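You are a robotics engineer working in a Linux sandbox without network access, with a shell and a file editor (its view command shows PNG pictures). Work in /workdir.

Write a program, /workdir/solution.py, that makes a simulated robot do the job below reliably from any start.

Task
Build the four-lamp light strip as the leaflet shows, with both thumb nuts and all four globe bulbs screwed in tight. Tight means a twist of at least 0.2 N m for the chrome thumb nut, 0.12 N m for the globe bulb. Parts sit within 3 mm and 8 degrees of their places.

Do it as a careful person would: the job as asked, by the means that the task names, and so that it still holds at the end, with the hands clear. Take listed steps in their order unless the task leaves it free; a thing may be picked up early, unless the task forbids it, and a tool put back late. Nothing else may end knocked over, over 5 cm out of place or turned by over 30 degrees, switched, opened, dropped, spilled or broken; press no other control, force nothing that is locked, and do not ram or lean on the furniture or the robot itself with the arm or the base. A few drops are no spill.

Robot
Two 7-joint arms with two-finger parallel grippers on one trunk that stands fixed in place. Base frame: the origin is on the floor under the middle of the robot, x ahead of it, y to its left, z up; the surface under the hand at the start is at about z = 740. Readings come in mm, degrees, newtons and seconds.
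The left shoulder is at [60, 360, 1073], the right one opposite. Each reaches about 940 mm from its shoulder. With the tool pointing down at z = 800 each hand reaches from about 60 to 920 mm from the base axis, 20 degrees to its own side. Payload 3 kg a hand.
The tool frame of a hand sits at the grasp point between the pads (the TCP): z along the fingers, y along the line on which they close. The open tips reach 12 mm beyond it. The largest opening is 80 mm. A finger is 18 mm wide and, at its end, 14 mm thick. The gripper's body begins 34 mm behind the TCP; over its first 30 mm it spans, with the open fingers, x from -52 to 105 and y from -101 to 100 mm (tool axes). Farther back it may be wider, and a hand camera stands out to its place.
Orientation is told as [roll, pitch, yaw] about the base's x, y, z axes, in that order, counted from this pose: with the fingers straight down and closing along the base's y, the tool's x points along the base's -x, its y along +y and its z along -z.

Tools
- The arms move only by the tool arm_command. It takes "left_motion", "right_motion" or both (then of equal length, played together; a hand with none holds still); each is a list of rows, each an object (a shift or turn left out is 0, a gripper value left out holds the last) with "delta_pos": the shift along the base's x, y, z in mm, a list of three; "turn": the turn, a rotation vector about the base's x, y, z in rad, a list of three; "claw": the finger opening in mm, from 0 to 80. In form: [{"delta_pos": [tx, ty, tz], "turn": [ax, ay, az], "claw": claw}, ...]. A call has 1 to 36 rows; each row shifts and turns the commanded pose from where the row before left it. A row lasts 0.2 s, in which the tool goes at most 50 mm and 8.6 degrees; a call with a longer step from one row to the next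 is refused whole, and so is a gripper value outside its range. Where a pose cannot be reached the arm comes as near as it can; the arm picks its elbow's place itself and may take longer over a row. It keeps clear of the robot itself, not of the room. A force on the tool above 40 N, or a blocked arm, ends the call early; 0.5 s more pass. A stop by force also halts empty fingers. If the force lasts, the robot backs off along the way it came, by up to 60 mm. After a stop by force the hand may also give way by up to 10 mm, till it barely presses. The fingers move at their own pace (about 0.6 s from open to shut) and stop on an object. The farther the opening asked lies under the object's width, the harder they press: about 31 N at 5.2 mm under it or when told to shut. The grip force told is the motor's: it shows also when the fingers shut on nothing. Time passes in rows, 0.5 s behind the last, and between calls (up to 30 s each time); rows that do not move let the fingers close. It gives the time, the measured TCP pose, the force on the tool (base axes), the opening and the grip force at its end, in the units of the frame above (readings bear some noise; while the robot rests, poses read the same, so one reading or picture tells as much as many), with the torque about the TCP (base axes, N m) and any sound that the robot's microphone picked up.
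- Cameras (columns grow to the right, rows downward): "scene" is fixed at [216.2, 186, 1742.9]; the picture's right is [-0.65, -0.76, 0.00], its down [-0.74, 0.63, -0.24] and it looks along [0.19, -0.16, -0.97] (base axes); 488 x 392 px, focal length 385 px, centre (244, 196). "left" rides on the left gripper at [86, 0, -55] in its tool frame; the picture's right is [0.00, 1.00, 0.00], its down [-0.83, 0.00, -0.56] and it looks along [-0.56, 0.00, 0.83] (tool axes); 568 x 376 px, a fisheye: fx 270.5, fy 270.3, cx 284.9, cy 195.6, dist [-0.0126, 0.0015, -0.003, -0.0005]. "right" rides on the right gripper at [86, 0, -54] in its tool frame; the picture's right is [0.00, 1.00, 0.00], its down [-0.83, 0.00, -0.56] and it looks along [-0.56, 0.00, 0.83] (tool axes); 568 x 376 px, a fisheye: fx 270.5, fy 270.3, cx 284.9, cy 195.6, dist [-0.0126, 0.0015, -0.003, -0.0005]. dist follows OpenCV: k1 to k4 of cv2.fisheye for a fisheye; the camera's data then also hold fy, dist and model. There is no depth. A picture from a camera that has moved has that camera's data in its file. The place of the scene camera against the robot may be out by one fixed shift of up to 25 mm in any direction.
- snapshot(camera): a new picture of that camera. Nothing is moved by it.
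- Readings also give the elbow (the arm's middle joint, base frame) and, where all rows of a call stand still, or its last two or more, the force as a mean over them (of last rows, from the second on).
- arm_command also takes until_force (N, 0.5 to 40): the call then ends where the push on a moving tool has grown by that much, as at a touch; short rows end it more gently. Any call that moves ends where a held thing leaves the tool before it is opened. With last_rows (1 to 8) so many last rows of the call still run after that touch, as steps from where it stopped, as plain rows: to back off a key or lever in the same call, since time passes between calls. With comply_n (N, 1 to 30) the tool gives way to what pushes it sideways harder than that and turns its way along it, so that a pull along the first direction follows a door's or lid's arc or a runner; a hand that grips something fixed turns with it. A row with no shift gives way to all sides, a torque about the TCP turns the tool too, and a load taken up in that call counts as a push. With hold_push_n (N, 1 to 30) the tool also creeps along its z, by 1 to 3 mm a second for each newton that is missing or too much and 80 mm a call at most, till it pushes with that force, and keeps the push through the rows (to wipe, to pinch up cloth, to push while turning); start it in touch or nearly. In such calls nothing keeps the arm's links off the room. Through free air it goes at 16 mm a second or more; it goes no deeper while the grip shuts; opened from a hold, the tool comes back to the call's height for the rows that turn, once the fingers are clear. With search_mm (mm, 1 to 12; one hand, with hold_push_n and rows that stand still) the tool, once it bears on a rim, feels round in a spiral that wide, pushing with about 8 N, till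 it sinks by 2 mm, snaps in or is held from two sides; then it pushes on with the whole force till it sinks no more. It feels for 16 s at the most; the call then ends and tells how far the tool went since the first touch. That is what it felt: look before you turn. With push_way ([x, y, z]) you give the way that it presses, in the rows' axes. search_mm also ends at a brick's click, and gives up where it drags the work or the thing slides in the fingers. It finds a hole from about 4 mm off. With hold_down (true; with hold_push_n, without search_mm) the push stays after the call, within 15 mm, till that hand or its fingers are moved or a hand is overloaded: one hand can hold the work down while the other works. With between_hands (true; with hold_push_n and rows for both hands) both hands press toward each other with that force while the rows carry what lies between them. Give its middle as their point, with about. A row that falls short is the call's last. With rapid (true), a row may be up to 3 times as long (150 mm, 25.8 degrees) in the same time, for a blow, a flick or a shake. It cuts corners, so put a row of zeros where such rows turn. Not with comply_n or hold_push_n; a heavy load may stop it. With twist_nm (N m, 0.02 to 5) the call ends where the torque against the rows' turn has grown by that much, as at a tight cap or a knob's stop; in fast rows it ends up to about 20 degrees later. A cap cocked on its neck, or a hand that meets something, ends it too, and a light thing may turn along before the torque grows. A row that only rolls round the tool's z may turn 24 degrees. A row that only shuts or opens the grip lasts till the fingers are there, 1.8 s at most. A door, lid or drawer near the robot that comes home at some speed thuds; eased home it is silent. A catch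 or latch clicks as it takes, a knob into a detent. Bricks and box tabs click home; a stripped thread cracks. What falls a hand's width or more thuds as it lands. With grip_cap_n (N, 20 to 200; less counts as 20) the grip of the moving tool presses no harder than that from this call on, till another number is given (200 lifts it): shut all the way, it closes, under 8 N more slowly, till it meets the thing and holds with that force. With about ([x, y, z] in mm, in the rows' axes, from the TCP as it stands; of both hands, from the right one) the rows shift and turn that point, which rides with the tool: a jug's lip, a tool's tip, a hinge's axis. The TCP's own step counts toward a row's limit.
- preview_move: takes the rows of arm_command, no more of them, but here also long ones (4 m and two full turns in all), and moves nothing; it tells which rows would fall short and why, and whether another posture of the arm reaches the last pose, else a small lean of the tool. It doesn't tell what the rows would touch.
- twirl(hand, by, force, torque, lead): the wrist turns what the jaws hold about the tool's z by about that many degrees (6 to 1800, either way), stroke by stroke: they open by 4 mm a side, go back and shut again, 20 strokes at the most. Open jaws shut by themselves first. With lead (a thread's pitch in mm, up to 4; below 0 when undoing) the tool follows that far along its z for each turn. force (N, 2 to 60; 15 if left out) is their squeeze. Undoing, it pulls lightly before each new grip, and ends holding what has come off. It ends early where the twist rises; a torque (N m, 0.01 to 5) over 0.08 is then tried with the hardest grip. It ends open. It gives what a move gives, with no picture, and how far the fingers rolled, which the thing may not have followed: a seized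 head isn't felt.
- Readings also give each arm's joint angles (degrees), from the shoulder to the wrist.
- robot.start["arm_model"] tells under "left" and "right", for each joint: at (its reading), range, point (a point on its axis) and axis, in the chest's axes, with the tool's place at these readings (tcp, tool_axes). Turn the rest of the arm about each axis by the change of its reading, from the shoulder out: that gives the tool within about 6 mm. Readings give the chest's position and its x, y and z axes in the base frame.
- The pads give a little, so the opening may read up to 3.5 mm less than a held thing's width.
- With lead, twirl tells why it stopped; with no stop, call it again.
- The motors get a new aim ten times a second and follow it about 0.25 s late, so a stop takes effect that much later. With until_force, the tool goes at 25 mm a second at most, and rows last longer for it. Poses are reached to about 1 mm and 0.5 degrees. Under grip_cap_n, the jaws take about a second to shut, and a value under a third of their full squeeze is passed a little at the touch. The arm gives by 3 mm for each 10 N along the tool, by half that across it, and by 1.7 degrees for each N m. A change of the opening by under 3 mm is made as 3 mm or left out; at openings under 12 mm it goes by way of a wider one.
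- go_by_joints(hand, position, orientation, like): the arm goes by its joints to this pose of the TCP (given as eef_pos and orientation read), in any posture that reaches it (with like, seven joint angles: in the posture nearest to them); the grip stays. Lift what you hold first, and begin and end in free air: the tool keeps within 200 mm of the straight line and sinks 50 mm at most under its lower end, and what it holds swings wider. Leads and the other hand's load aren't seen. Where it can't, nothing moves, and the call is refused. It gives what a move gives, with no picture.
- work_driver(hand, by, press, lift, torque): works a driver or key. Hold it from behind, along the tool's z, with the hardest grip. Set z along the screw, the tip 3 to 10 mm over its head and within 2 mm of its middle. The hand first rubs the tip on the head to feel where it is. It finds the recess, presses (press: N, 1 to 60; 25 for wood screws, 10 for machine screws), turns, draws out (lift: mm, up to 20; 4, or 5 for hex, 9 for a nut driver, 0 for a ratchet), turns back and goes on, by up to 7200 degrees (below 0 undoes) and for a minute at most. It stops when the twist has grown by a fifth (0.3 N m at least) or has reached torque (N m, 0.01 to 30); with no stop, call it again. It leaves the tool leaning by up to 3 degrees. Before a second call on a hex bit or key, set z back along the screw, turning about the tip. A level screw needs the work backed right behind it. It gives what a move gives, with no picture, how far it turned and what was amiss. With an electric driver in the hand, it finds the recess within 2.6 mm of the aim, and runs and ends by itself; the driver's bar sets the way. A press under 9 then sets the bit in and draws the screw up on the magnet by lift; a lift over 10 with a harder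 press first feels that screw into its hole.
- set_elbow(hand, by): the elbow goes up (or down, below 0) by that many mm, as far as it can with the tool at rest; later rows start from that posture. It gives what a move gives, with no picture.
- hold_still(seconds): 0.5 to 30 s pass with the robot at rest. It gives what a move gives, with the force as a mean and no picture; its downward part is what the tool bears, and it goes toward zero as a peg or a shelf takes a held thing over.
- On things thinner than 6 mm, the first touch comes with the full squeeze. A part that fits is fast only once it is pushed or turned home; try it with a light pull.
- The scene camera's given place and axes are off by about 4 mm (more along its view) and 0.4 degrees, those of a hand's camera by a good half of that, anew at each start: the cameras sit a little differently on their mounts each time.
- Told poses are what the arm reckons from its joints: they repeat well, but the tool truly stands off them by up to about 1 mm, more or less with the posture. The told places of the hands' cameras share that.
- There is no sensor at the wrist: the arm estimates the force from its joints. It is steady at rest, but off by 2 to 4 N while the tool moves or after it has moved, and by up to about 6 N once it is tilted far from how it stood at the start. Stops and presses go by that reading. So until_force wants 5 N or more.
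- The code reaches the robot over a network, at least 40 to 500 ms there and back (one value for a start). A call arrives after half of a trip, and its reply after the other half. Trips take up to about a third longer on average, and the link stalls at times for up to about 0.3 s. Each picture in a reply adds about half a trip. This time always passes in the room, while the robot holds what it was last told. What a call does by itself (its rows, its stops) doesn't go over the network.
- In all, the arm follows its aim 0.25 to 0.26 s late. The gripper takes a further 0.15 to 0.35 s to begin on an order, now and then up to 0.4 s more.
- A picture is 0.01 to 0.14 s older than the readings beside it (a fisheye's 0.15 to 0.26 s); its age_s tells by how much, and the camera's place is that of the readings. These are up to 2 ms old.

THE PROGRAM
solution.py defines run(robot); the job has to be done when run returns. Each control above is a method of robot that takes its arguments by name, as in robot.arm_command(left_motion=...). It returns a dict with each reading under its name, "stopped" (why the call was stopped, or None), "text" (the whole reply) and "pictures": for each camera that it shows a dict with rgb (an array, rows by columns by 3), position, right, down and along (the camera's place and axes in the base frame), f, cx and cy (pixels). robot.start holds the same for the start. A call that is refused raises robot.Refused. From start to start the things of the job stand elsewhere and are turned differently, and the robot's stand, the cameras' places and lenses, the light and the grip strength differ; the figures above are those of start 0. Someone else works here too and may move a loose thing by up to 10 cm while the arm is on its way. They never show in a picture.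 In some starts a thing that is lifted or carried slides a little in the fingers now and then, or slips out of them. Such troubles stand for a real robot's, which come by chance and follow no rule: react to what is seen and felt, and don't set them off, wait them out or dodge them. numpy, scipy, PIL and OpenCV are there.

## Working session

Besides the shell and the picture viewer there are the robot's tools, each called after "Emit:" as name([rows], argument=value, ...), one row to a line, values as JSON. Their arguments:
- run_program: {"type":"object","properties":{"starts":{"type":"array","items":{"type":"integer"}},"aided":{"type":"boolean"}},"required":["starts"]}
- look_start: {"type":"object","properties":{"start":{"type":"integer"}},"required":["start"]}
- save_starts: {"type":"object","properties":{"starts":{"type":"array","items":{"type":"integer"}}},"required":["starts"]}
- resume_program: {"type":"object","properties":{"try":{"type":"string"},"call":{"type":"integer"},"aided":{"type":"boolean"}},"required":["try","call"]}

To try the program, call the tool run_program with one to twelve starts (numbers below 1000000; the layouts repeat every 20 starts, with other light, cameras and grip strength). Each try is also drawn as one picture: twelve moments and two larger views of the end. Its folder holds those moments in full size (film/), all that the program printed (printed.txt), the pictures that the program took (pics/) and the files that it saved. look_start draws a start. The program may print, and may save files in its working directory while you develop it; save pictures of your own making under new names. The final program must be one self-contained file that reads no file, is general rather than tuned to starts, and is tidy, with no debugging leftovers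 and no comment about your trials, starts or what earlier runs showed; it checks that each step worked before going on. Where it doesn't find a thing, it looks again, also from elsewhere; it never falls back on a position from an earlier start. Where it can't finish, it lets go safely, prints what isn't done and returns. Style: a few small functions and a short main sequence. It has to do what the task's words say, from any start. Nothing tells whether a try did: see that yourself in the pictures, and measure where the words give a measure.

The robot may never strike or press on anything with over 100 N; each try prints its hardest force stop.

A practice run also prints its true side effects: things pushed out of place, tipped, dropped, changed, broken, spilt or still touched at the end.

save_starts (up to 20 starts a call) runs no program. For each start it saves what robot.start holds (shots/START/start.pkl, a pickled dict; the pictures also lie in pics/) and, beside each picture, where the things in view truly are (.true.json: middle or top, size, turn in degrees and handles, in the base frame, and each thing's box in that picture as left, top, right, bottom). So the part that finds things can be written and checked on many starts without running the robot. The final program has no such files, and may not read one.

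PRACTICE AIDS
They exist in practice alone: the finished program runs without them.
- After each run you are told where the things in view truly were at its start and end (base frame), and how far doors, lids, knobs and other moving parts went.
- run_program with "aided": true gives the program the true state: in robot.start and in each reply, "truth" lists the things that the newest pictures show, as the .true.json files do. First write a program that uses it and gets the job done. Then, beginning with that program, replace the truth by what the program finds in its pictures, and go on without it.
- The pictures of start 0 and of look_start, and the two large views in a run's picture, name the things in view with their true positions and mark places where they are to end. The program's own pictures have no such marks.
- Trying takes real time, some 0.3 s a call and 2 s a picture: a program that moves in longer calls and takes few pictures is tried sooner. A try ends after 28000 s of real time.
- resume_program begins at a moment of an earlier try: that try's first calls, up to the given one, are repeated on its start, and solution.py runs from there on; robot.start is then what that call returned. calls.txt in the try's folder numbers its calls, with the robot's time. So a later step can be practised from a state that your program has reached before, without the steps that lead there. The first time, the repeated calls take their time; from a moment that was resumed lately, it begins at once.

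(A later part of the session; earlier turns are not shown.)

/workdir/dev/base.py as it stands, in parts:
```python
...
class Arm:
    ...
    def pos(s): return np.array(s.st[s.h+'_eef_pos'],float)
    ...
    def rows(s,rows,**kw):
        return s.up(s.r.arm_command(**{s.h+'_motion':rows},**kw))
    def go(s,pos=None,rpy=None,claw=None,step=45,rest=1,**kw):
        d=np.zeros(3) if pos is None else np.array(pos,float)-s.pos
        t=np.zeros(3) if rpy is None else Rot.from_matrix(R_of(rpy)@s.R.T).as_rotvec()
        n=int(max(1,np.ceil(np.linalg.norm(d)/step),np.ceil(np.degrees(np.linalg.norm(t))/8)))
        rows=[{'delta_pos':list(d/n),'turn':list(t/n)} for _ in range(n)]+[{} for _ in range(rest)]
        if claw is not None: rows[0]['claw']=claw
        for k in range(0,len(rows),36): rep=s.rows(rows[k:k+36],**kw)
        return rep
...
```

View /workdir/tmp/a.png

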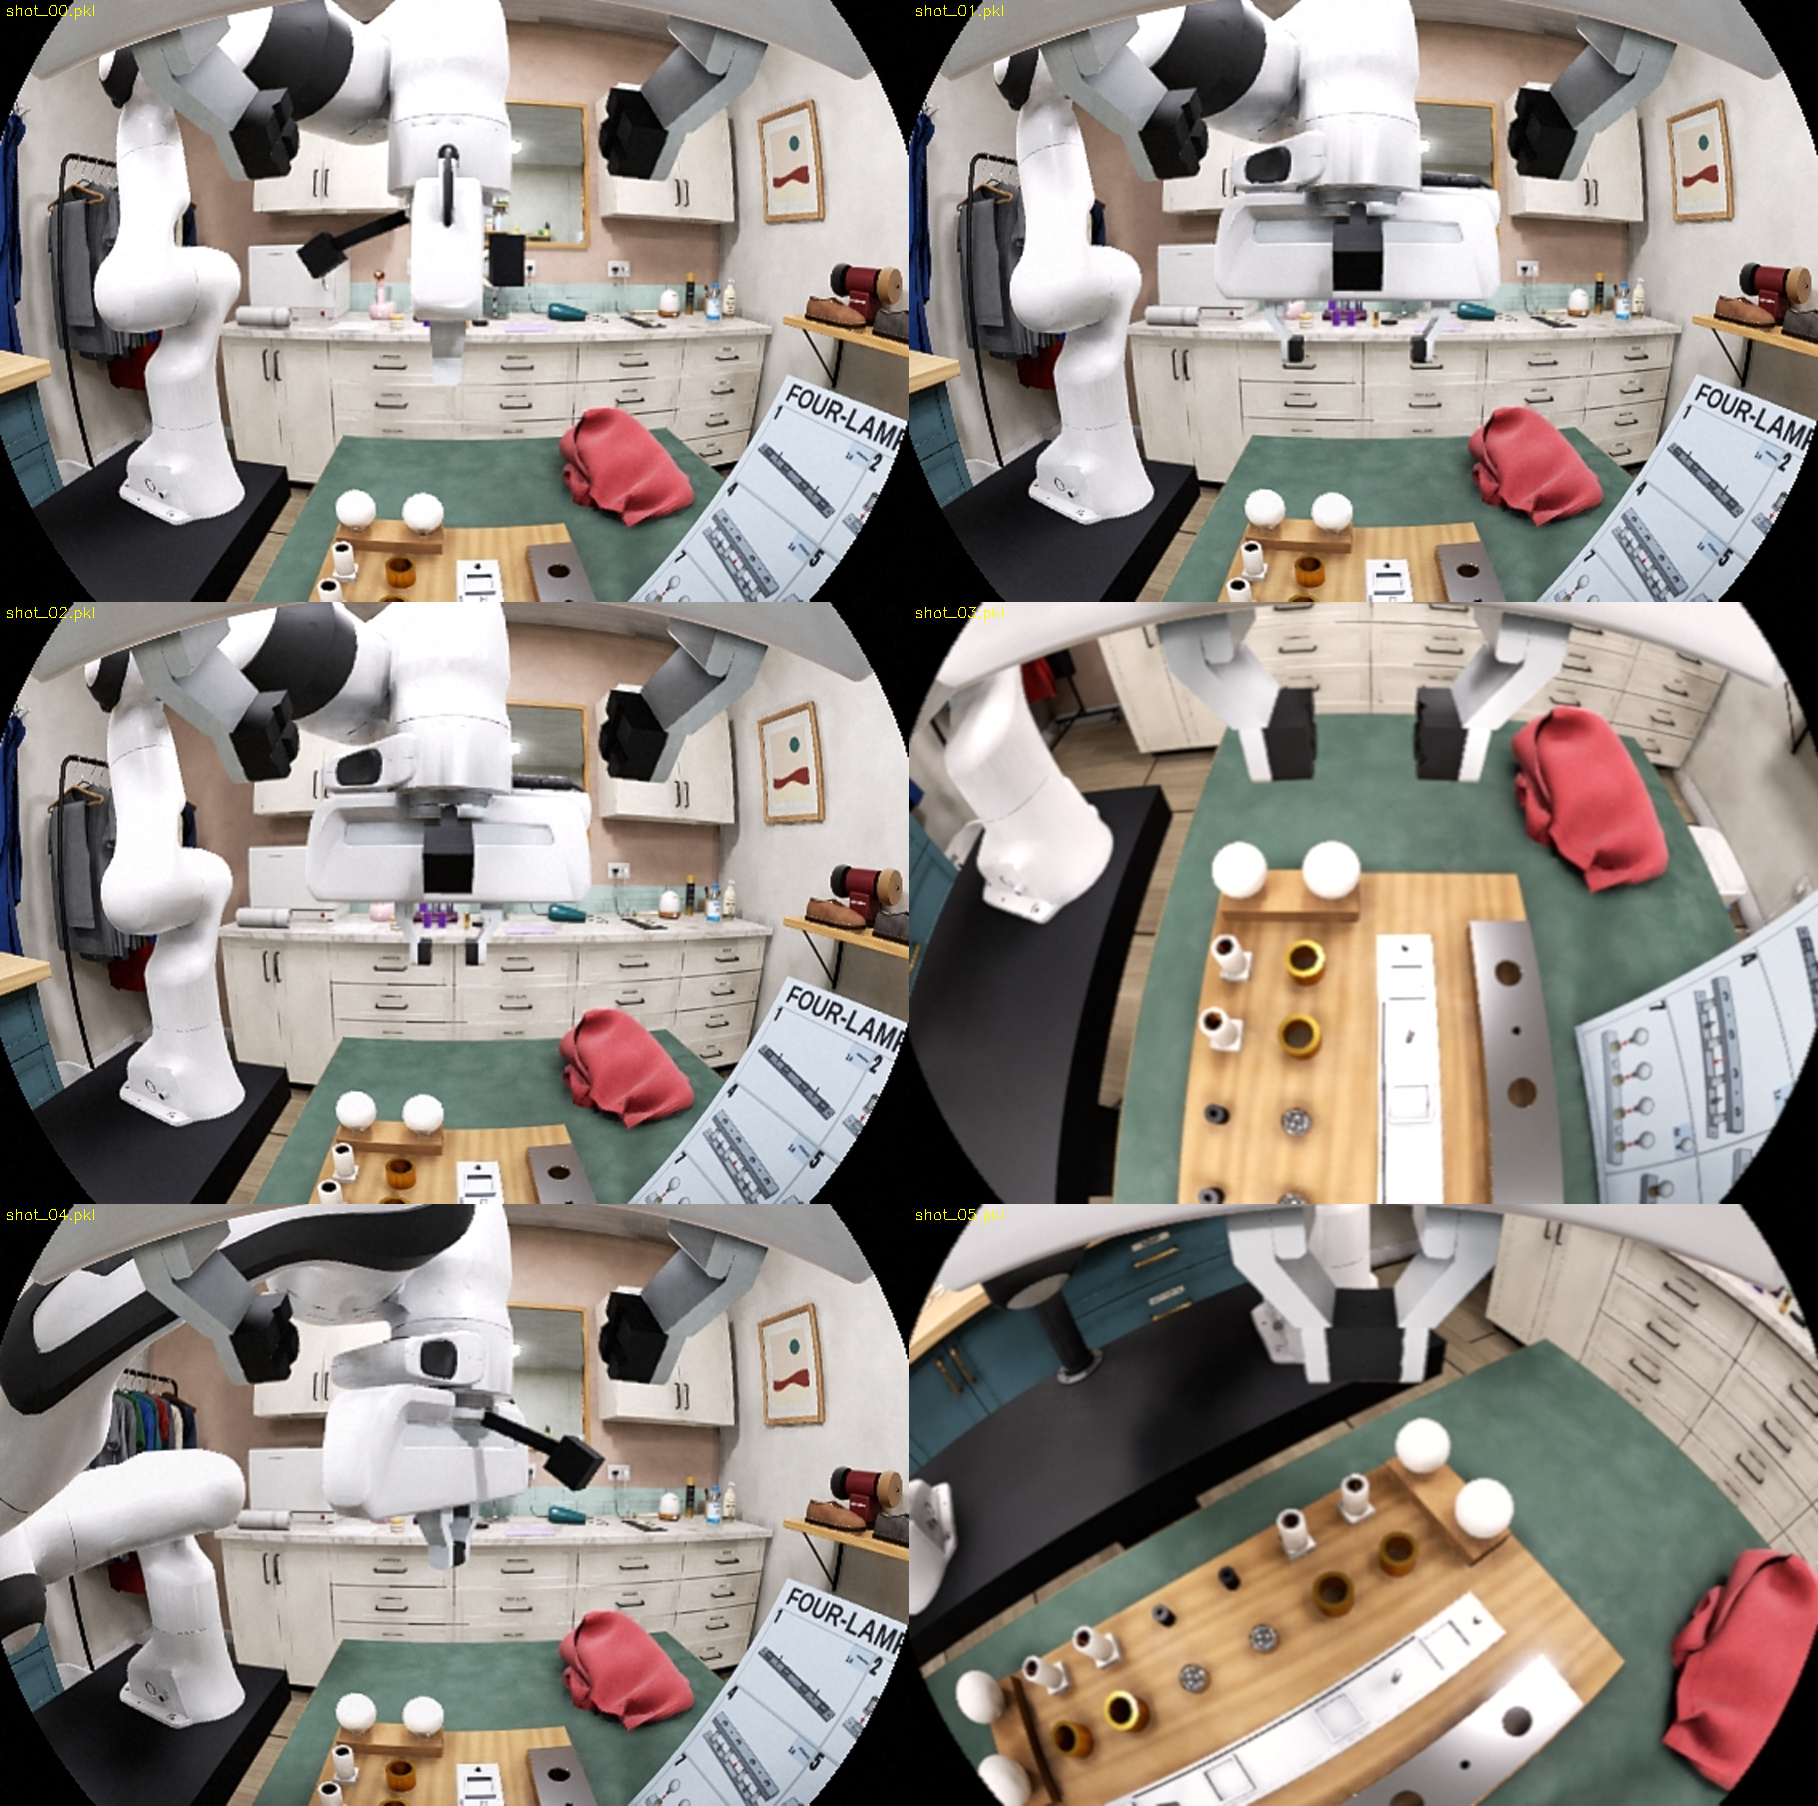

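```bash
cd /workdir; cat > dev/e3.py <<'EOF'
def run(robot):
    np.set_printoptions(precision=2,suppress=True)
    st=dict(robot.start)
    L=Arm(robot,'left',st); Rr=Arm(robot,'right',st)
    Rr.go([400,-400,1050],[0,0,0])
    cmd=L.pos.copy()
    def mv(d,n=None,rest=0,tag=''):
        nonlocal cmd
        d=np.array(d,float); n=n or int(max(1,np.ceil(np.linalg.norm(d)/45)))
        L.rows([{'delta_pos':list(d/n)} for _ in range(n)]+[{}]*rest); cmd=cmd+d
        print(tag,d,n,rest,'err',L.pos-cmd,L.rpy,st['left_force'],st['time_s'])
    mv(np.array([485,50,900])-cmd); mv([0,0,0]); mv([0,0,0],rest=3)
    for k in range(2):
        for i in range(4): mv([0,0,-10])
        for i in range(5): mv([0.4,0,-1])
        for i in range(5): mv([-0.4,0,-1])
        for i in range(4): mv([0,0.5,0])
        for i in range(4): mv([0,-0.5,0])
        mv([0,0,50]); mv([0,-100*(1-2*k),0],rest=2)
    for i in range(3):
        mv([0,0,-40],n=8,rest=1); mv([0,0,40],n=8,rest=1)
EOF
cat dev/base.py dev/e3.py > solution.py
```

```text
(no output)
```

Emit:
run_program(starts=[0])

```text
start 0: the program ran to its end; ended at 61 s after 58 calls; force stops 0; side effects: none; picture: runs/005_start0/film.png
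truly, at the start (base frame, mm): porcelain lampholder middle [333.0, 220.0, 775.0], turned -90.0 degrees; brass lamp sleeve middle [397.0, 222.0, 764.0], turned -90.0 degrees; porcelain lampholder middle [333.0, 155.0, 775.0], turned -90.0 degrees; brass lamp sleeve middle [397.0, 155.0, 764.0], turned -90.0 degrees; porcelain lampholder middle [333.0, -55.0, 775.0], turned -90.0 degrees; brass lamp sleeve middle [397.0, -55.0, 764.0], turned -90.0 degrees; porcelain lampholder middle [333.0, -120.0, 775.0], turned -90.0 degrees; brass lamp sleeve middle [397.0, -122.0, 764.0], turned -90.0 degrees; black spacer middle [333.0, 85.0, 762.0], turned -90.0 degrees; black spacer middle [333.0, 15.0, 762.0], turned -90.0 degrees; chrome lamp cover middle [573.0, 50.0, 762.0], turned -90.0 degrees; chrome thumb nut middle [397.0, 85.0, 761.0], turned -90.0 degrees; chrome thumb nut middle [397.0, 15.0, 761.0], turned -90.0 degrees; globe bulb middle [335.0, 295.0, 789.0], turned -90.0 degrees; globe bulb middle [419.0, 295.0, 789.0], turned -90.0 degrees; globe bulb middle [335.0, -195.0, 789.0], turned -90.0 degrees
truly, at the end (base frame, mm): porcelain lampholder middle [333.0, 220.0, 775.0], turned -90.0 degrees; brass lamp sleeve middle [397.0, 222.0, 764.0], turned -90.0 degrees; porcelain lampholder middle [333.0, 155.0, 775.0], turned -90.0 degrees; brass lamp sleeve middle [397.0, 155.0, 764.0], turned -90.0 degrees; porcelain lampholder middle [333.0, -55.0, 775.0], turned -90.0 degrees; brass lamp sleeve middle [397.0, -55.0, 764.0], turned -90.0 degrees; porcelain lampholder middle [333.0, -120.0, 775.0], turned -90.0 degrees; brass lamp sleeve middle [397.0, -122.0, 764.0], turned -90.0 degrees; black spacer middle [333.0, 85.0, 762.0], turned -90.0 degrees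; black spacer middle [333.0, 15.0, 762.0], turned -90.0 degrees; chrome lamp cover middle [573.0, 50.0, 762.0], turned -90.0 degrees; chrome thumb nut middle [397.0, 85.0, 761.0], turned -90.0 degrees; chrome thumb nut middle [397.0, 15.0, 761.0], turned -90.0 degrees; globe bulb middle [335.0, 295.0, 789.0], turned -90.0 degrees; globe bulb middle [419.0, 295.0, 789.0], turned -90.0 degrees; globe bulb middle [335.0, -195.0, 789.0], turned -90.0 degrees
0.] 2 0 err [-0.2  0.7  1.1] [0. 0. 0.] [-0.5, -0.5, -1.0] 24.7
 [   0. -100.    0.] 3 2 err [-0.6  0.4  0.4] [ 0.   0.  -0.1] [-0.4, 1.1, -0.2] 26.3
 [  0.   0. -10.] 1 0 err [-0.5  0.4  0.5] [ 0.   0.  -0.1] [0.3, 1.0, 0.7] 27.0
 [  0.   0. -10.] 1 0 err [-0.6  0.   0.1] [ 0.   0.  -0.1] [0.9, 0.4, 0.5] 27.8
 [  0.   0. -10.] 1 0 err [-0.5  0.1  0.5] [ 0.   0.  -0.1] [0.1, 0.5, 0.3] 28.6
 [  0.   0. -10.] 1 0 err [-0.4 -0.1  0.5] [0. 0. 0.] [0.2, 0.1, 1.1] 29.4
 [ 0.4  0.  -1. ] 1 0 err [-0.1  0.7  0.6] [ 0.   0.  -0.1] [-0.1, -0.5, -0.3] 30.2
 [ 0.4  0.  -1. ] 1 0 err [-0.5  1.   0.3] [0. 0. 0.] [0.1, 1.6, 0.8] 30.9
 [ 0.4  0.  -1. ] 1 0 err [0.  0.3 0.2] [ 0.   0.  -0.1] [1.1, 0.1, 0.0] 31.7
 [ 0.4  0.  -1. ] 1 0 err [-0.6  0.1  0.3] [ 0.   0.  -0.1] [0.4, -0.2, 0.3] 32.5
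 [ 0.4  0.  -1. ] 1 0 err [-0.2  1.   0.2] [ 0.   0.  -0.1] [0.4, 0.6, -0.3] 33.3
 [-0.4  0.  -1. ] 1 0 err [-0.5  0.1  0.1] [0. 0. 0.] [-0.1, 1.1, 0.1] 34.1
 [-0.4  0.  -1. ] 1 0 err [-0.4  0.3  0.2] [0. 0. 0.] [-0.9, 0.6, 0.4] 34.8
 [-0.4  0.  -1. ] 1 0 err [0.4 0.4 0. ] [0. 0. 0.] [-0.5, 0.3, 0.1] 35.6
 [-0.4  0.  -1. ] 1 0 err [-0.1  1.1  0.3] [0. 0. 0.] [1.6, 0.4, -1.0] 36.6
 [-0.4  0.  -1. ] 1 0 err [-0.6  0.2  1.1] [ 0.   0.  -0.1] [0.9, 0.1, -0.2] 37.4
 [0.  0.5 0. ] 1 0 err [0.4 0.5 0. ] [0. 0. 0.] [0.7, -0.3, -0.9] 38.2
 [0.  0.5 0. ] 1 0 err [ 0.3 -0.1  0.1] [ 0.   0.  -0.1] [0.7, -0.4, -0.9] 39.0
 [0.  0.5 0. ] 1 0 err [-0.5  0.3  0.1] [0. 0. 0.] [1.3, 0.3, -0.5] 39.8
 [0.  0.5 0. ] 1 0 err [ 0.4  0.4 -0.1] [0. 0. 0.] [-0.1, 0.4, -0.3] 40.6
 [ 0.  -0.5  0. ] 1 0 err [-0.7  0.   0. ] [0. 0. 0.] [0.7, -0.1, -0.1] 41.4
 [ 0.  -0.5  0. ] 1 0 err [-0.6  0.6 -0.1] [ 0.   0.  -0.1] [0.7, -0.1, 0.0] 42.1
 [ 0.  -0.5  0. ] 1 0 err [ 0.1  0.6 -0.2] [ 0.   0.  -0.1] [0.4, -1.0, -0.8] 42.9
 [ 0.  -0.5  0. ] 1 0 err [-0.5  0.3  0.9] [ 0.   0.  -0.1] [0.2, 0.0, -1.0] 43.7
 [ 0.  0. 50.] 2 0 err [-0.3  0.7  0.5] [0. 0. 0.] [-0.9, -0.4, 0.2] 44.7
 [  0. 100.   0.] 3 2 err [-0.4  0.2  0.6] [ 0.   0.  -0.1] [-0.9, 0.7, -0.6] 46.2
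 [  0.   0. -40.] 8 1 err [-0.3  0.4  0.6] [ 0.   0.  -0.1] [-1.0, 1.9, 0.8] 48.6
 [ 0.  0. 40.] 8 1 err [-0.7  0.1  0.4] [0. 0. 0.] [-0.5, -0.3, -0.9] 51.0
 [  0.   0. -40.] 8 1 err [-0.4  0.2  0. ] [ 0.   0.  -0.1] [0.3, 0.8, -0.4] 53.4
 [ 0.  0. 40.] 8 1 err [-0.3 -0.2  0.7] [0. 0. 0.] [-0.3, -0.3, -0.3] 55.8
 [  0.   0. -40.] 8 1 err [-0.3 -0.3  0.5] [ 0.   0.  -0.1] [0.2, 0.8, 0.1] 58.1
 [ 0.  0. 40.] 8 1 err [-0.3  0.2  0.8] [0. 0. 0.] [-0.1, 0.7, -0.9] 60.5
```

```bash
cd /workdir; cat runs/005_start0/printed.txt
```

```text
 [ -95.9 -277.1 -193.9] 8 0 err [-0.5 -0.2  0.4] [0.2 0.  0. ] [-0.8, 1.0, -0.5] 4.3
 [0. 0. 0.] 1 0 err [-0.2  0.3  0.4] [ 0.   0.  -0.1] [-0.6, 1.7, 0.1] 5.1
 [0. 0. 0.] 1 3 err [-0.4  0.3  0.6] [ 0.   0.  -0.1] [-0.6, 1.7, 0.1] 6.5
 [  0.   0. -10.] 1 0 err [-0.2  0.1  0.7] [ 0.   0.  -0.1] [-0.6, 0.8, -0.7] 7.3
 [  0.   0. -10.] 1 0 err [-0.4 -0.1  0.6] [0. 0. 0.] [0.3, 0.5, 0.5] 8.1
 [  0.   0. -10.] 1 0 err [-0.3  0.   0.6] [ 0.   0.  -0.1] [-0.4, 0.3, 0.3] 8.8
 [  0.   0. -10.] 1 0 err [-0.2  0.1  1. ] [ 0.   0.  -0.1] [-0.2, -0.6, -0.3] 9.6
 [ 0.4  0.  -1. ] 1 0 err [-0.8 -0.1  0.6] [ 0.   0.  -0.1] [0.5, -0.4, -0.1] 10.4
 [ 0.4  0.  -1. ] 1 0 err [-0.3  0.8  0.9] [ 0.   0.  -0.1] [0.1, -0.3, -1.7] 11.2
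 [ 0.4  0.  -1. ] 1 0 err [0.1 0.2 0.5] [ 0.   0.  -0.1] [0.2, 1.0, -0.2] 12.0
 [ 0.4  0.  -1. ] 1 0 err [-0.6  0.2  0.7] [ 0.   0.  -0.1] [0.4, 0.8, 0.3] 12.8
 [ 0.4  0.  -1. ] 1 0 err [-0.7  0.2  0.5] [ 0.   0.  -0.1] [-0.2, 1.4, 1.1] 13.6
 [-0.4  0.  -1. ] 1 0 err [-0.7  0.1  0.5] [ 0.   0.  -0.1] [-0.2, 1.3, -0.1] 14.3
 [-0.4  0.  -1. ] 1 0 err [0.  0.2 0.4] [ 0.   0.  -0.1] [0.0, 1.2, -0.2] 15.1
 [-0.4  0.  -1. ] 1 0 err [0.5 0.1 0.3] [ 0.   0.  -0.1] [-0.1, 0.6, 0.0] 15.9
 [-0.4  0.  -1. ] 1 0 err [0.4 0.3 0.4] [ 0.   0.  -0.1] [0.2, -0.3, -0.5] 16.7
 [-0.4  0.  -1. ] 1 0 err [-0.8  0.2  0.2] [ 0.   0.  -0.1] [-0.6, 0.7, -0.4] 17.5
 [0.  0.5 0. ] 1 0 err [-0.2  0.5  0.5] [ 0.   0.  -0.1] [0.1, 0.5, -1.2] 18.2
 [0.  0.5 0. ] 1 0 err [-0.2  0.   0.4] [ 0.   0.  -0.1] [0.2, 0.5, -1.2] 19.0
 [0.  0.5 0. ] 1 0 err [-0.2 -0.5  0.4] [ 0.   0.  -0.1] [0.1, 0.6, -1.2] 19.8
 [0.  0.5 0. ] 1 0 err [-0.2  0.7  0.6] [ 0.   0.  -0.1] [0.8, 0.4, -0.2] 20.6
 [ 0.  -0.5  0. ] 1 0 err [-0.1  1.1  0.6] [ 0.   0.  -0.1] [0.8, 0.4, -0.2] 21.4
 [ 0.  -0.5  0. ] 1 0 err [ 0.  -0.3  0.5] [ 0.   0.  -0.1] [0.9, 0.3, -0.1] 22.1
 [ 0.  -0.5  0. ] 1 0 err [-0.1  0.3  0.4] [ 0.   0.  -0.1] [0.8, 0.5, -0.1] 22.9
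 [ 0.  -0.5  0. ] 1 0 err [-0.9  0.1  0.5] [0. 0. 0.] [0.3, 0.5, -0.3] 23.7
 [ 0.  0. 50.] 2 0 err [-0.2  0.7  1.1] [0. 0. 0.] [-0.5, -0.5, -1.0] 24.7
 [   0. -100.    0.] 3 2 err [-0.6  0.4  0.4] [ 0.   0.  -0.1] [-0.4, 1.1, -0.2] 26.3
 [  0.   0. -10.] 1 0 err [-0.5  0.4  0.5] [ 0.   0.  -0.1] [0.3, 1.0, 0.7] 27.0
 [  0.   0. -10.] 1 0 err [-0.6  0.   0.1] [ 0.   0.  -0.1] [0.9, 0.4, 0.5] 27.8
 [  0.   0. -10.] 1 0 err [-0.5  0.1  0.5] [ 0.   0.  -0.1] [0.1, 0.5, 0.3] 28.6
 [  0.   0. -10.] 1 0 err [-0.4 -0.1  0.5] [0. 0. 0.] [0.2, 0.1, 1.1] 29.4
 [ 0.4  0.  -1. ] 1 0 err [-0.1  0.7  0.6] [ 0.   0.  -0.1] [-0.1, -0.5, -0.3] 30.2
 [ 0.4  0.  -1. ] 1 0 err [-0.5  1.   0.3] [0. 0. 0.] [0.1, 1.6, 0.8] 30.9
 [ 0.4  0.  -1. ] 1 0 err [0.  0.3 0.2] [ 0.   0.  -0.1] [1.1, 0.1, 0.0] 31.7
 [ 0.4  0.  -1. ] 1 0 err [-0.6  0.1  0.3] [ 0.   0.  -0.1] [0.4, -0.2, 0.3] 32.5
 [ 0.4  0.  -1. ] 1 0 err [-0.2  1.   0.2] [ 0.   0.  -0.1] [0.4, 0.6, -0.3] 33.3
 [-0.4  0.  -1. ] 1 0 err [-0.5  0.1  0.1] [0. 0. 0.] [-0.1, 1.1, 0.1] 34.1
 [-0.4  0.  -1. ] 1 0 err [-0.4  0.3  0.2] [0. 0. 0.] [-0.9, 0.6, 0.4] 34.8
 [-0.4  0.  -1. ] 1 0 err [0.4 0.4 0. ] [0. 0. 0.] [-0.5, 0.3, 0.1] 35.6
 [-0.4  0.  -1. ] 1 0 err [-0.1  1.1  0.3] [0. 0. 0.] [1.6, 0.4, -1.0] 36.6
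 [-0.4  0.  -1. ] 1 0 err [-0.6  0.2  1.1] [ 0.   0.  -0.1] [0.9, 0.1, -0.2] 37.4
 [0.  0.5 0. ] 1 0 err [0.4 0.5 0. ] [0. 0. 0.] [0.7, -0.3, -0.9] 38.2
 [0.  0.5 0. ] 1 0 err [ 0.3 -0.1  0.1] [ 0.   0.  -0.1] [0.7, -0.4, -0.9] 39.0
 [0.  0.5 0. ] 1 0 err [-0.5  0.3  0.1] [0. 0. 0.] [1.3, 0.3, -0.5] 39.8
 [0.  0.5 0. ] 1 0 err [ 0.4  0.4 -0.1] [0. 0. 0.] [-0.1, 0.4, -0.3] 40.6
 [ 0.  -0.5  0. ] 1 0 err [-0.7  0.   0. ] [0. 0. 0.] [0.7, -0.1, -0.1] 41.4
 [ 0.  -0.5  0. ] 1 0 err [-0.6  0.6 -0.1] [ 0.   0.  -0.1] [0.7, -0.1, 0.0] 42.1
 [ 0.  -0.5  0. ] 1 0 err [ 0.1  0.6 -0.2] [ 0.   0.  -0.1] [0.4, -1.0, -0.8] 42.9
 [ 0.  -0.5  0. ] 1 0 err [-0.5  0.3  0.9] [ 0.   0.  -0.1] [0.2, 0.0, -1.0] 43.7
 [ 0.  0. 50.] 2 0 err [-0.3  0.7  0.5] [0. 0. 0.] [-0.9, -0.4, 0.2] 44.7
 [  0. 100.   0.] 3 2 err [-0.4  0.2  0.6] [ 0.   0.  -0.1] [-0.9, 0.7, -0.6] 46.2
 [  0.   0. -40.] 8 1 err [-0.3  0.4  0.6] [ 0.   0.  -0.1] [-1.0, 1.9, 0.8] 48.6
 [ 0.  0. 40.] 8 1 err [-0.7  0.1  0.4] [0. 0. 0.] [-0.5, -0.3, -0.9] 51.0
 [  0.   0. -40.] 8 1 err [-0.4  0.2  0. ] [ 0.   0.  -0.1] [0.3, 0.8, -0.4] 53.4
 [ 0.  0. 40.] 8 1 err [-0.3 -0.2  0.7] [0. 0. 0.] [-0.3, -0.3, -0.3] 55.8
 [  0.   0. -40.] 8 1 err [-0.3 -0.3  0.5] [ 0.   0.  -0.1] [0.2, 0.8, 0.1] 58.1
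 [ 0.  0. 40.] 8 1 err [-0.3  0.2  0.8] [0. 0. 0.] [-0.1, 0.7, -0.9] 60.5
```

```bash
cd /workdir; cat > dev/base2.py <<'EOF'
import numpy as np, cv2, pickle, time
from scipy.spatial.transform import Rotation as Rot
np.set_printoptions(precision=2,suppress=True)
DOWN=np.diag([-1.,1.,-1.])
def R_of(rpy): return Rot.from_euler('xyz',rpy,degrees=True).as_matrix()@DOWN
class Arm:
    def __init__(s,robot,hand):
        s.r=robot; s.h=hand; s.st=dict(robot.start); s.sync(); s.n=0
    def sync(s):
        s.cmd=s.pos; s.crpy=s.rpy
    def up(s,rep):
        s.st=rep; return rep
    @property
    def pos(s): return np.array(s.st[s.h+'_eef_pos'],float)
    @property
    def rpy(s): return np.array(s.st[s.h+'_orientation'],float)
    def rows(s,rows,**kw):
        return s.up(s.r.arm_command(**{s.h+'_motion':rows},**kw))
    def go(s,pos=None,yaw=None,claw=None,step=45,rest=0,pitch=0,**kw):
        pos=s.cmd if pos is None else np.array(pos,float)
        d=pos-s.cmd
        rpy=s.crpy if yaw is None else np.array([0,pitch,yaw],float)
        n=int(max(1,np.ceil(np.linalg.norm(d)/step),np.ceil(np.linalg.norm(rpy-s.crpy)/8)))
        Rs=[R_of(s.crpy+(rpy-s.crpy)*i/n) for i in range(n+1)]
        rows=[{'delta_pos':list(d/n),'turn':list(Rot.from_matrix(Rs[i+1]@Rs[i].T).as_rotvec())} for i in range(n)]+[{} for _ in range(rest)]
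        if claw is not None: rows[0]['claw']=claw
        s.cmd=pos.copy(); s.crpy=rpy.copy()
        for k in range(0,len(rows),36):
            rep=s.rows(rows[k:k+36],**kw)
            if rep['stopped']: s.sync(); break
        return rep
    def z(s,z,**kw): return s.go([s.cmd[0],s.cmd[1],z],**kw)
    def grip(s,c,**kw): return s.rows([{'claw':c}],**kw)
    def say(s,tag=''):
        st=s.st;h=s.h
        known=('time_s','left_','right_','chest','left joints','right joints')
        extra=[l for l in st['text'].split('\n') if not l.startswith(known)]
        print(tag,'t',st['time_s'],s.pos,s.rpy,'F',st[h+'_force'],'T',st[h+'_ft_torque'],'op',st[h+'_opening'],st[h+'_finger_force'],extra)
    def shot(s,tag,cam=None):
        cam=cam or s.h
        rep=s.r.snapshot(camera=cam)
        p=dict(rep['pictures'][cam]); p['tag']=tag; p['cam']=cam
        p['state']={k:v for k,v in s.st.items() if k not in('pictures',)}; p['truth']=rep.get('truth')
        pickle.dump(p,open(f'shot_{s.n:03d}_{tag}.pkl','wb')); s.n+=1
        return p
    def truth(s,p,name):
        T=p['truth']; T=T['things'] if isinstance(T,dict) else T
        print('   truth',[(t['centre'],t['yaw'],t['tilt'],t['foot_top_z']) for t in T if name in t['name'] and t['centre'][0]>440])
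EOF
cat > dev/e4.py <<'EOF'
BX,BY=485,50
def run(robot):
    A=Arm(robot,'left'); B=Arm(robot,'right')
    B.go([400,-420,1050],0)
    A.go([400,200,950],0)
    for (x,y,yaw),off in zip([(333,155,0),(333,220,45),(333,-55,0),(333,-120,-45)],[52.5,157.5,-52.5,-157.5]):
        A.go([x,y,860],yaw,claw=50); A.shot('lh_above')
        A.z(788,step=20); A.grip(0); A.say('grip'); A.shot('lh_grip')
        A.z(860,step=20); A.say('lift')
        A.go([BX,BY+off,860]); A.z(815); A.say('hover'); A.shot('lh_hover')
        A.z(785,step=3,until_force=8); A.say('down')
        A.grip(40); A.z(860); A.truth(A.shot('lh_done'),'lampholder')
    for (x,y,yaw),off in zip([(333,85,0),(333,15,0)],[105,-105]):
        A.go([x,y,860],-90,claw=40); A.shot('sp_above')
        A.z(770,step=20); A.grip(0); A.say('grip'); A.shot('sp_grip')
        A.z(860,step=20); A.say('lift')
        A.go([BX,BY+off,860]); A.z(820); A.say('hover'); A.shot('sp_hover')
        A.z(768,step=3,until_force=8); A.say('down')
        A.grip(30); A.z(860); A.truth(A.shot('sp_done'),'spacer')
    A.go([573,50,860],-90,claw=80); A.shot('cv_above')
    A.z(768,step=20); A.grip(0); A.say('grip'); A.shot('cv_grip')
    A.z(830,step=10); A.say('lift')
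    A.go([BX,BY,830],step=20); A.say('hover'); A.shot('cv_hover')
    A.z(765,step=3,until_force=8); A.say('down')
    A.grip(80); A.z(860); A.truth(A.shot('cv_done'),'cover')
EOF
cat dev/base2.py dev/e4.py > solution.py
```

```text
(no output)
```

Emit:
run_program(starts=[0], aided=true)

```text
start 0: the program ran to its end; ended at 107 s after 92 calls; force stops 0; side effects: none; picture: runs/006_start0/film.png
truly, at the start (base frame, mm): porcelain lampholder middle [333.0, 220.0, 775.0], turned -90.0 degrees; brass lamp sleeve middle [397.0, 222.0, 764.0], turned -90.0 degrees; porcelain lampholder middle [333.0, 155.0, 775.0], turned -90.0 degrees; brass lamp sleeve middle [397.0, 155.0, 764.0], turned -90.0 degrees; porcelain lampholder middle [333.0, -55.0, 775.0], turned -90.0 degrees; brass lamp sleeve middle [397.0, -55.0, 764.0], turned -90.0 degrees; porcelain lampholder middle [333.0, -120.0, 775.0], turned -90.0 degrees; brass lamp sleeve middle [397.0, -122.0, 764.0], turned -90.0 degrees; black spacer middle [333.0, 85.0, 762.0], turned -90.0 degrees; black spacer middle [333.0, 15.0, 762.0], turned -90.0 degrees; chrome lamp cover middle [573.0, 50.0, 762.0], turned -90.0 degrees; chrome thumb nut middle [397.0, 85.0, 761.0], turned -90.0 degrees; chrome thumb nut middle [397.0, 15.0, 761.0], turned -90.0 degrees; globe bulb middle [335.0, 295.0, 789.0], turned -90.0 degrees; globe bulb middle [419.0, 295.0, 789.0], turned -90.0 degrees; globe bulb middle [335.0, -195.0, 789.0], turned -90.0 degrees
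truly, at the end (base frame, mm): porcelain lampholder middle [485.0, 208.0, 779.0], turned -90.0 degrees; brass lamp sleeve middle [397.0, 222.0, 764.0], turned -90.0 degrees; porcelain lampholder middle [485.0, 103.0, 779.0], turned -90.0 degrees; brass lamp sleeve middle [397.0, 155.0, 764.0], turned -90.0 degrees; porcelain lampholder middle [486.0, -3.0, 779.0], turned -90.0 degrees; brass lamp sleeve middle [397.0, -55.0, 764.0], turned -90.0 degrees; porcelain lampholder middle [485.0, -108.0, 779.0], turned -90.0 degrees; brass lamp sleeve middle [397.0, -122.0, 764.0], turned -90.0 degrees; black spacer middle [485.0, 155.0, 766.0], turned -90.0 degrees; chrome lamp cover middle [486.0, 50.0, 768.0], turned -90.0 degrees; chrome thumb nut middle [397.0, 85.0, 761.0], turned -90.0 degrees; chrome thumb nut middle [397.0, 15.0, 761.0], turned -90.0 degrees; globe bulb middle [335.0, 295.0, 789.0], turned -90.0 degrees; globe bulb middle [419.0, 295.0, 789.0], turned -90.0 degrees; globe bulb middle [335.0, -195.0, 789.0], turned -90.0 degrees; globe bulb middle [419.0, -195.0, 789.0], turned -90.0 degrees
108.1  792.2] [  0.2   0.  -45.4] F [-0.7, 0.7, -0.5] T [-0.1, 0.06, 0.04] op 22.2 31.2 ["stopped in row 10 (left hand): the force on the tool changed by as much as was asked; the commanded pose now lies on the row's line, as far along as the tool got"]
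   truth [([485.0, 208.0, 779.0], -90.0, 0, [756.0, 802.0]), ([485.0, 103.0, 779.0], -90.0, 0, [756.0, 802.0]), ([486.0, -3.0, 779.0], -90.0, 0, [756.0, 802.0]), ([485.0, -108.0, 779.0], -90.0, 0, [756.0, 802.0])]
grip t 64.5 [332.6  85.2 769.4] [  0.   -0.1 -89.8] F [1.8, -0.5, -0.4] T [0.14, 0.32, 0.11] op 15.2 31.5 []
lift t 66.4 [333.2  85.2 859.9] [ -0.2   0.1 -89.9] F [-0.9, -0.2, -0.8] T [0.07, -0.02, 0.0] op 15.2 30.9 []
hover t 68.6 [484.6 154.9 820. ] [ -0.1   0.1 -89.9] F [0.0, 0.0, -1.1] T [0.2, 0.13, 0.05] op 15.2 31.2 []
down t 73.0 [485.  155.6 773.3] [ -0.2   0.1 -89.9] F [-1.0, -0.3, 0.4] T [0.03, 0.11, 0.09] op 15.2 31.0 ["stopped in row 18 (left hand): the force on the tool changed by as much as was asked; the commanded pose now lies on the row's line, as far along as the tool got"]
   truth [([485.0, 155.0, 766.0], -90.0, 0, [756.0, 776.0])]
grip t 79.9 [333.   15.1 769.5] [  0.2  -0.2 -89.9] F [0.2, 0.8, 0.2] T [-0.07, 0.16, 0.02] op 15.2 30.9 []
lift t 81.6 [333.   15.5 860.4] [  0.2  -0.2 -89.9] F [-0.2, 1.8, -1.2] T [-0.18, 0.0, -0.11] op 15.2 31.3 []
hover t 83.9 [485.  -55.6 819.8] [  0.3  -0.2 -89.9] F [0.7, 0.3, -0.6] T [-0.02, 0.2, 0.06] op 15.2 30.7 []
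down t 88.4 [484.7 -55.2 773. ] [  0.2  -0.2 -89.9] F [-0.6, -0.1, -0.7] T [0.04, 0.05, 0.1] op 15.2 31.5 ["stopped in row 18 (left hand): the force on the tool changed by as much as was asked; the commanded pose now lies on the row's line, as far along as the tool got"]
   truth [([485.0, 155.0, 766.0], -90.0, 0, [756.0, 776.0]), ([485.0, -55.0, 766.0], -90.0, 0, [756.0, 776.0])]
grip t 96.1 [573.4  49.8 767.8] [  0.    0.1 -90.1] F [-0.5, 0.7, -0.9] T [-0.29, 0.22, 0.04] op 58.0 31.3 []
lift t 98.2 [572.9  50.2 830.2] [  0.    0.1 -90.1] F [0.2, 1.3, -4.0] T [-0.17, 0.13, -0.02] op 58.0 30.9 []
hover t 99.7 [486.1  50.5 831.1] [  0.    0.1 -90.1] F [0.5, 1.2, -3.7] T [0.0, 0.18, 0.03] op 58.0 30.8 []
down t 104.6 [485.7  49.9 773.7] [  0.    0.1 -90.1] F [0.1, 0.9, -0.5] T [-0.01, 0.14, 0.08] op 58.0 30.7 ["stopped in row 21 (left hand): the force on the tool changed by as much as was asked; the commanded pose now lies on the row's line, as far along as the tool got"]
   truth [([486.0, 50.0, 768.0], -90.0, 0, [758.0, 779.0])]
```

```bash
cd /workdir; cat runs/006_start0/printed.txt | head -20
```

```text
grip t 8.3 [333.2 155.3 787.9] [ 0.1  0.  -0.1] F [-0.1, 0.9, -0.9] T [-0.04, 0.14, 0.14] op 23.0 31.3 []
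lift t 9.8 [332.8 154.5 859.9] [ 0.1  0.  -0.1] F [-0.1, -0.8, -1.6] T [0.27, 0.15, -0.08] op 23.0 31.0 []
hover t 12.1 [485.4 102.6 814.8] [ 0.1  0.  -0.1] F [0.3, 1.4, -0.6] T [-0.13, 0.19, 0.05] op 23.0 30.5 []
down t 14.8 [485.7 101.8 792. ] [ 0.1  0.  -0.1] F [0.3, 0.5, -0.2] T [0.03, 0.14, 0.12] op 23.0 30.9 ["stopped in row 10 (left hand): the force on the tool changed by as much as was asked; the commanded pose now lies on the row's line, as far along as the tool got"]
   truth [([485.0, 103.0, 779.0], -90.0, 0, [756.0, 802.0])]
grip t 22.3 [332.7 220.3 787.9] [-0.1 -0.1 45.2] F [0.4, 0.2, 0.3] T [0.05, 0.15, 0.07] op 22.2 30.5 []
lift t 23.8 [332.4 220.9 860. ] [-0.1  0.  45.2] F [0.7, 0.5, -1.3] T [-0.04, 0.05, -0.01] op 22.2 31.5 []
hover t 26.0 [484.8 207.8 815. ] [-0.2 -0.1 45.2] F [-0.3, -0.5, 0.0] T [0.16, 0.14, 0.23] op 22.2 31.1 []
down t 28.7 [484.9 208.  791.9] [-0.1 -0.1 45.2] F [0.1, 1.6, 0.6] T [-0.02, 0.13, 0.17] op 22.2 31.2 ["stopped in row 10 (left hand): the force on the tool changed by as much as was asked; the commanded pose now lies on the row's line, as far along as the tool got"]
   truth [([485.0, 208.0, 779.0], -90.0, 0, [756.0, 802.0]), ([485.0, 103.0, 779.0], -90.0, 0, [756.0, 802.0])]
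grip t 35.8 [332.5 -55.2 788. ] [-0.1  0.1  0.2] F [-0.4, 1.1, 0.4] T [-0.02, 0.1, 0.08] op 23.0 31.3 []
lift t 37.3 [333.1 -54.4 859.8] [-0.1  0.1  0.2] F [0.2, 0.2, -1.0] T [0.04, -0.02, 0.09] op 23.0 30.6 []
hover t 41.0 [484.7  -2.5 815. ] [-0.1  0.1  0.2] F [0.1, 1.3, -1.0] T [0.0, 0.15, 0.0] op 23.0 30.4 []
down t 43.7 [485.4  -2.7 791.9] [-0.1  0.1  0.2] F [-0.4, -0.5, 1.3] T [0.08, -0.02, 0.14] op 23.0 30.4 ["stopped in row 10 (left hand): the force on the tool changed by as much as was asked; the commanded pose now lies on the row's line, as far along as the tool got"]
   truth [([485.0, 208.0, 779.0], -90.0, 0, [756.0, 802.0]), ([485.0, 103.0, 779.0], -90.0, 0, [756.0, 802.0]), ([486.0, -3.0, 779.0], -90.0, 0, [756.0, 802.0])]
grip t 50.4 [ 332.8 -120.3  787.9] [  0.2   0.  -45.4] F [-0.2, 0.6, -0.1] T [0.04, 0.07, 0.13] op 22.2 31.2 []
lift t 52.0 [ 332.6 -119.7  860.1] [  0.2   0.  -45.4] F [-0.7, -0.5, -0.7] T [0.06, 0.02, 0.02] op 22.2 31.0 []
hover t 54.1 [ 485.  -107.4  815.2] [  0.3  -0.1 -45.3] F [0.2, -0.2, -0.1] T [0.19, 0.23, 0.06] op 22.2 31.6 []
down t 56.9 [ 484.9 -108.1  792.2] [  0.2   0.  -45.4] F [-0.7, 0.7, -0.5] T [-0.1, 0.06, 0.04] op 22.2 31.2 ["stopped in row 10 (left hand): the force on the tool changed by as much as was asked; the commanded pose now lies on the row's line, as far along as the tool got"]
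   truth [([485.0, 208.0, 779.0], -90.0, 0, [756.0, 802.0]), ([485.0, 103.0, 779.0], -90.0, 0, [756.0, 802.0]), ([486.0, -3.0, 779.0], -90.0, 0, [756.0, 802.0]), ([485.0, -108.0, 779.0], -90.0, 0, [756.0, 802.0])]
```

```bash
cd /workdir; cat > dev/e5.py <<'EOF'
BX,BY=485,50
def run(robot):
    A=Arm(robot,'left')
    for (x,y,yaw),off in zip([(397,85,0),(397,15,0)],[105,-105]):
        A.go([x,y,860],0,claw=45); A.shot('nut_above')
        A.z(767,step=20); A.grip(0); A.say('grip'); A.shot('nut_grip')
        A.z(860,step=20); A.say('lift')
        A.go([BX,BY+off,860]); A.z(820); A.say('hover'); A.shot('nut_hover')
        A.z(785,step=3,until_force=6); A.say('down'); A.truth(A.shot('nut_on'),'nut')
        for k in range(3):
            A.up(robot.twirl(hand='left',by=1800,force=15,torque=0.3,lead=1.0)); A.say('twirl'); A.truth(A.shot('nut_tw'),'nut')
            if A.st['stopped']: break
        A.sync(); A.grip(45); A.z(860); A.truth(A.shot('nut_done'),'nut')
EOF
cat dev/base2.py dev/e5.py > solution.py
```

```text
(no output)
```

Emit:
resume_program(try="runs/006_start0", call=92, aided=true)

```text
start 0: the program ran to its end; ended at 289 s after 36 calls; force stops 0; side effects: none; picture: runs/007_start0/film.png
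truly, at the start (base frame, mm): porcelain lampholder middle [333.0, 220.0, 775.0], turned -90.0 degrees; brass lamp sleeve middle [397.0, 222.0, 764.0], turned -90.0 degrees; porcelain lampholder middle [333.0, 155.0, 775.0], turned -90.0 degrees; brass lamp sleeve middle [397.0, 155.0, 764.0], turned -90.0 degrees; porcelain lampholder middle [333.0, -55.0, 775.0], turned -90.0 degrees; brass lamp sleeve middle [397.0, -55.0, 764.0], turned -90.0 degrees; porcelain lampholder middle [333.0, -120.0, 775.0], turned -90.0 degrees; brass lamp sleeve middle [397.0, -122.0, 764.0], turned -90.0 degrees; black spacer middle [333.0, 85.0, 762.0], turned -90.0 degrees; black spacer middle [333.0, 15.0, 762.0], turned -90.0 degrees; chrome lamp cover middle [573.0, 50.0, 762.0], turned -90.0 degrees; chrome thumb nut middle [397.0, 85.0, 761.0], turned -90.0 degrees; chrome thumb nut middle [397.0, 15.0, 761.0], turned -90.0 degrees; globe bulb middle [335.0, 295.0, 789.0], turned -90.0 degrees; globe bulb middle [419.0, 295.0, 789.0], turned -90.0 degrees; globe bulb middle [335.0, -195.0, 789.0], turned -90.0 degrees
truly, at the end (base frame, mm): porcelain lampholder middle [484.0, 208.0, 779.0], turned -90.0 degrees; brass lamp sleeve middle [397.0, 222.0, 764.0], turned -90.0 degrees; porcelain lampholder middle [484.0, 103.0, 779.0], turned -90.0 degrees; brass lamp sleeve middle [397.0, 155.0, 764.0], turned -90.0 degrees; porcelain lampholder middle [484.0, -2.0, 779.0], turned -90.0 degrees; brass lamp sleeve middle [397.0, -55.0, 764.0], turned -90.0 degrees; porcelain lampholder middle [484.0, -108.0, 779.0], turned -90.0 degrees; brass lamp sleeve middle [397.0, -122.0, 764.0], turned -90.0 degrees; chrome lamp cover middle [485.0, 50.0, 768.0], turned -90.0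 degrees; chrome thumb nut middle [396.0, 84.0, 761.0], turned -91.0 degrees; chrome thumb nut middle [484.0, -55.0, 788.0], turned -92.0 degrees; globe bulb middle [335.0, 295.0, 789.0], turned -90.0 degrees; globe bulb middle [419.0, 295.0, 789.0], turned -90.0 degrees; globe bulb middle [335.0, -195.0, 789.0], turned -90.0 degrees; globe bulb middle [419.0, -195.0, 789.0], turned -90.0 degrees; lamp back pan middle [484.0, 50.0, 772.0], turned -90.0 degrees
grip t 112.9 [397.9  83.6 766.2] [-0.1 -0.1  0. ] F [0.3, 0.4, -0.2] T [0.03, 0.15, 0.14] op 24.4 30.9 []
lift t 114.2 [397.3  83.7 829.1] [-0.1 -0.1  0. ] F [-0.9, -0.8, -1.0] T [0.15, 0.06, -0.05] op 0.0 24.4 ['stopped in row 4 (left hand): the held thing left the tool; the commanded pose is now the measured one']
hover t 116.2 [484.6 154.2 819.5] [-0.1 -0.1  0. ] F [0.3, 1.6, -0.3] T [-0.12, 0.15, 0.0] op 0.0 24.1 []
down t 118.4 [485.5 154.8 804.1] [-0.1 -0.1  0. ] F [-0.1, 0.5, 1.1] T [-0.01, 0.1, 0.17] op 0.0 24.0 ["stopped in row 7 (left hand): the force on the tool changed by as much as was asked; the commanded pose now lies on the row's line, as far along as the tool got"]
   truth []
twirl t 120.6 [485.5 154.9 804.1] [-0.1 -0.1  0. ] F [0.2, 0.3, 0.5] T [-0.01, 0.09, 0.17] op 0.0 24.5 ['fingers rolled: 0.0', 'strokes: 0', 'stopped: the jaws are shut, and hold nothing']
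   truth []
   truth []
grip t 127.5 [396.7  15.6 766.7] [-0.1  0.   0. ] F [0.3, -0.2, -0.9] T [-0.01, 0.16, 0.11] op 24.2 30.7 []
lift t 129.2 [396.2  15.4 859.6] [-0.1  0.   0. ] F [0.5, 0.7, -1.7] T [-0.08, 0.17, 0.02] op 24.2 31.1 []
hover t 131.2 [484.1 -55.  819.8] [-0.1 -0.1 -0.1] F [-0.4, 2.1, -1.9] T [-0.19, 0.07, 0.15] op 24.2 31.1 []
down t 133.6 [484.7 -54.6 799.7] [-0.1 -0.1  0. ] F [-1.0, 0.4, -0.6] T [-0.09, 0.04, 0.1] op 24.2 31.3 ["stopped in row 9 (left hand): the force on the tool changed by as much as was asked; the commanded pose now lies on the row's line, as far along as the tool got"]
   truth [([485.0, -55.0, 794.0], -89.0, 0, [785.0, 804.0])]
twirl t 198.8 [484.2 -54.6 796.8] [-0.3  0.5 89. ] F [-1.4, 0.5, 0.1] T [0.11, -0.04, 0.1] op 38.4 0.0 ['fingers rolled: 1170.0', 'strokes: 7']
   truth [([485.0, -55.0, 791.0], 179.0, 0, [782.0, 801.0])]
twirl t 261.2 [484.1 -54.9 795. ] [ 0.5  0.8 89.1] F [-0.5, 0.8, -0.7] T [0.01, 0.06, 0.02] op 38.4 0.1 ['fingers rolled: 900.0', 'strokes: 6']
   truth [([484.0, -55.0, 789.0], 1.0, 0, [779.0, 798.0])]
twirl t 286.1 [484.  -54.5 796.2] [   0.5   -0.5 -161.2] F [0.1, 0.0, -0.8] T [0.09, 0.18, 0.04] op 38.8 0.0 ['fingers rolled: 126.0', 'strokes: 3', 'stopped: the twist at the wrist rose to the torque asked for']
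   truth [([484.0, -55.0, 788.0], -92.0, 0, [779.0, 798.0])]
   truth [([484.0, -55.0, 788.0], -92.0, 0, [779.0, 798.0])]
```

```bash
cd /workdir; ls runs; cat runs/007*/printed.txt | head -20
```

```text
002_start1
003_start0
004_start0
005_start0
006_start0
007_start0
grip t 112.9 [397.9  83.6 766.2] [-0.1 -0.1  0. ] F [0.3, 0.4, -0.2] T [0.03, 0.15, 0.14] op 24.4 30.9 []
lift t 114.2 [397.3  83.7 829.1] [-0.1 -0.1  0. ] F [-0.9, -0.8, -1.0] T [0.15, 0.06, -0.05] op 0.0 24.4 ['stopped in row 4 (left hand): the held thing left the tool; the commanded pose is now the measured one']
hover t 116.2 [484.6 154.2 819.5] [-0.1 -0.1  0. ] F [0.3, 1.6, -0.3] T [-0.12, 0.15, 0.0] op 0.0 24.1 []
down t 118.4 [485.5 154.8 804.1] [-0.1 -0.1  0. ] F [-0.1, 0.5, 1.1] T [-0.01, 0.1, 0.17] op 0.0 24.0 ["stopped in row 7 (left hand): the force on the tool changed by as much as was asked; the commanded pose now lies on the row's line, as far along as the tool got"]
   truth []
twirl t 120.6 [485.5 154.9 804.1] [-0.1 -0.1  0. ] F [0.2, 0.3, 0.5] T [-0.01, 0.09, 0.17] op 0.0 24.5 ['fingers rolled: 0.0', 'strokes: 0', 'stopped: the jaws are shut, and hold nothing']
   truth []
   truth []
grip t 127.5 [396.7  15.6 766.7] [-0.1  0.   0. ] F [0.3, -0.2, -0.9] T [-0.01, 0.16, 0.11] op 24.2 30.7 []
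lift t 129.2 [396.2  15.4 859.6] [-0.1  0.   0. ] F [0.5, 0.7, -1.7] T [-0.08, 0.17, 0.02] op 24.2 31.1 []
hover t 131.2 [484.1 -55.  819.8] [-0.1 -0.1 -0.1] F [-0.4, 2.1, -1.9] T [-0.19, 0.07, 0.15] op 24.2 31.1 []
down t 133.6 [484.7 -54.6 799.7] [-0.1 -0.1  0. ] F [-1.0, 0.4, -0.6] T [-0.09, 0.04, 0.1] op 24.2 31.3 ["stopped in row 9 (left hand): the force on the tool changed by as much as was asked; the commanded pose now lies on the row's line, as far along as the tool got"]
   truth [([485.0, -55.0, 794.0], -89.0, 0, [785.0, 804.0])]
twirl t 198.8 [484.2 -54.6 796.8] [-0.3  0.5 89. ] F [-1.4, 0.5, 0.1] T [0.11, -0.04, 0.1] op 38.4 0.0 ['fingers rolled: 1170.0', 'strokes: 7']
   truth [([485.0, -55.0, 791.0], 179.0, 0, [782.0, 801.0])]
twirl t 261.2 [484.1 -54.9 795. ] [ 0.5  0.8 89.1] F [-0.5, 0.8, -0.7] T [0.01, 0.06, 0.02] op 38.4 0.1 ['fingers rolled: 900.0', 'strokes: 6']
   truth [([484.0, -55.0, 789.0], 1.0, 0, [779.0, 798.0])]
twirl t 286.1 [484.  -54.5 796.2] [   0.5   -0.5 -161.2] F [0.1, 0.0, -0.8] T [0.09, 0.18, 0.04] op 38.8 0.0 ['fingers rolled: 126.0', 'strokes: 3', 'stopped: the twist at the wrist rose to the torque asked for']
   truth [([484.0, -55.0, 788.0], -92.0, 0, [779.0, 798.0])]
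   truth [([484.0, -55.0, 788.0], -92.0, 0, [779.0, 798.0])]
```

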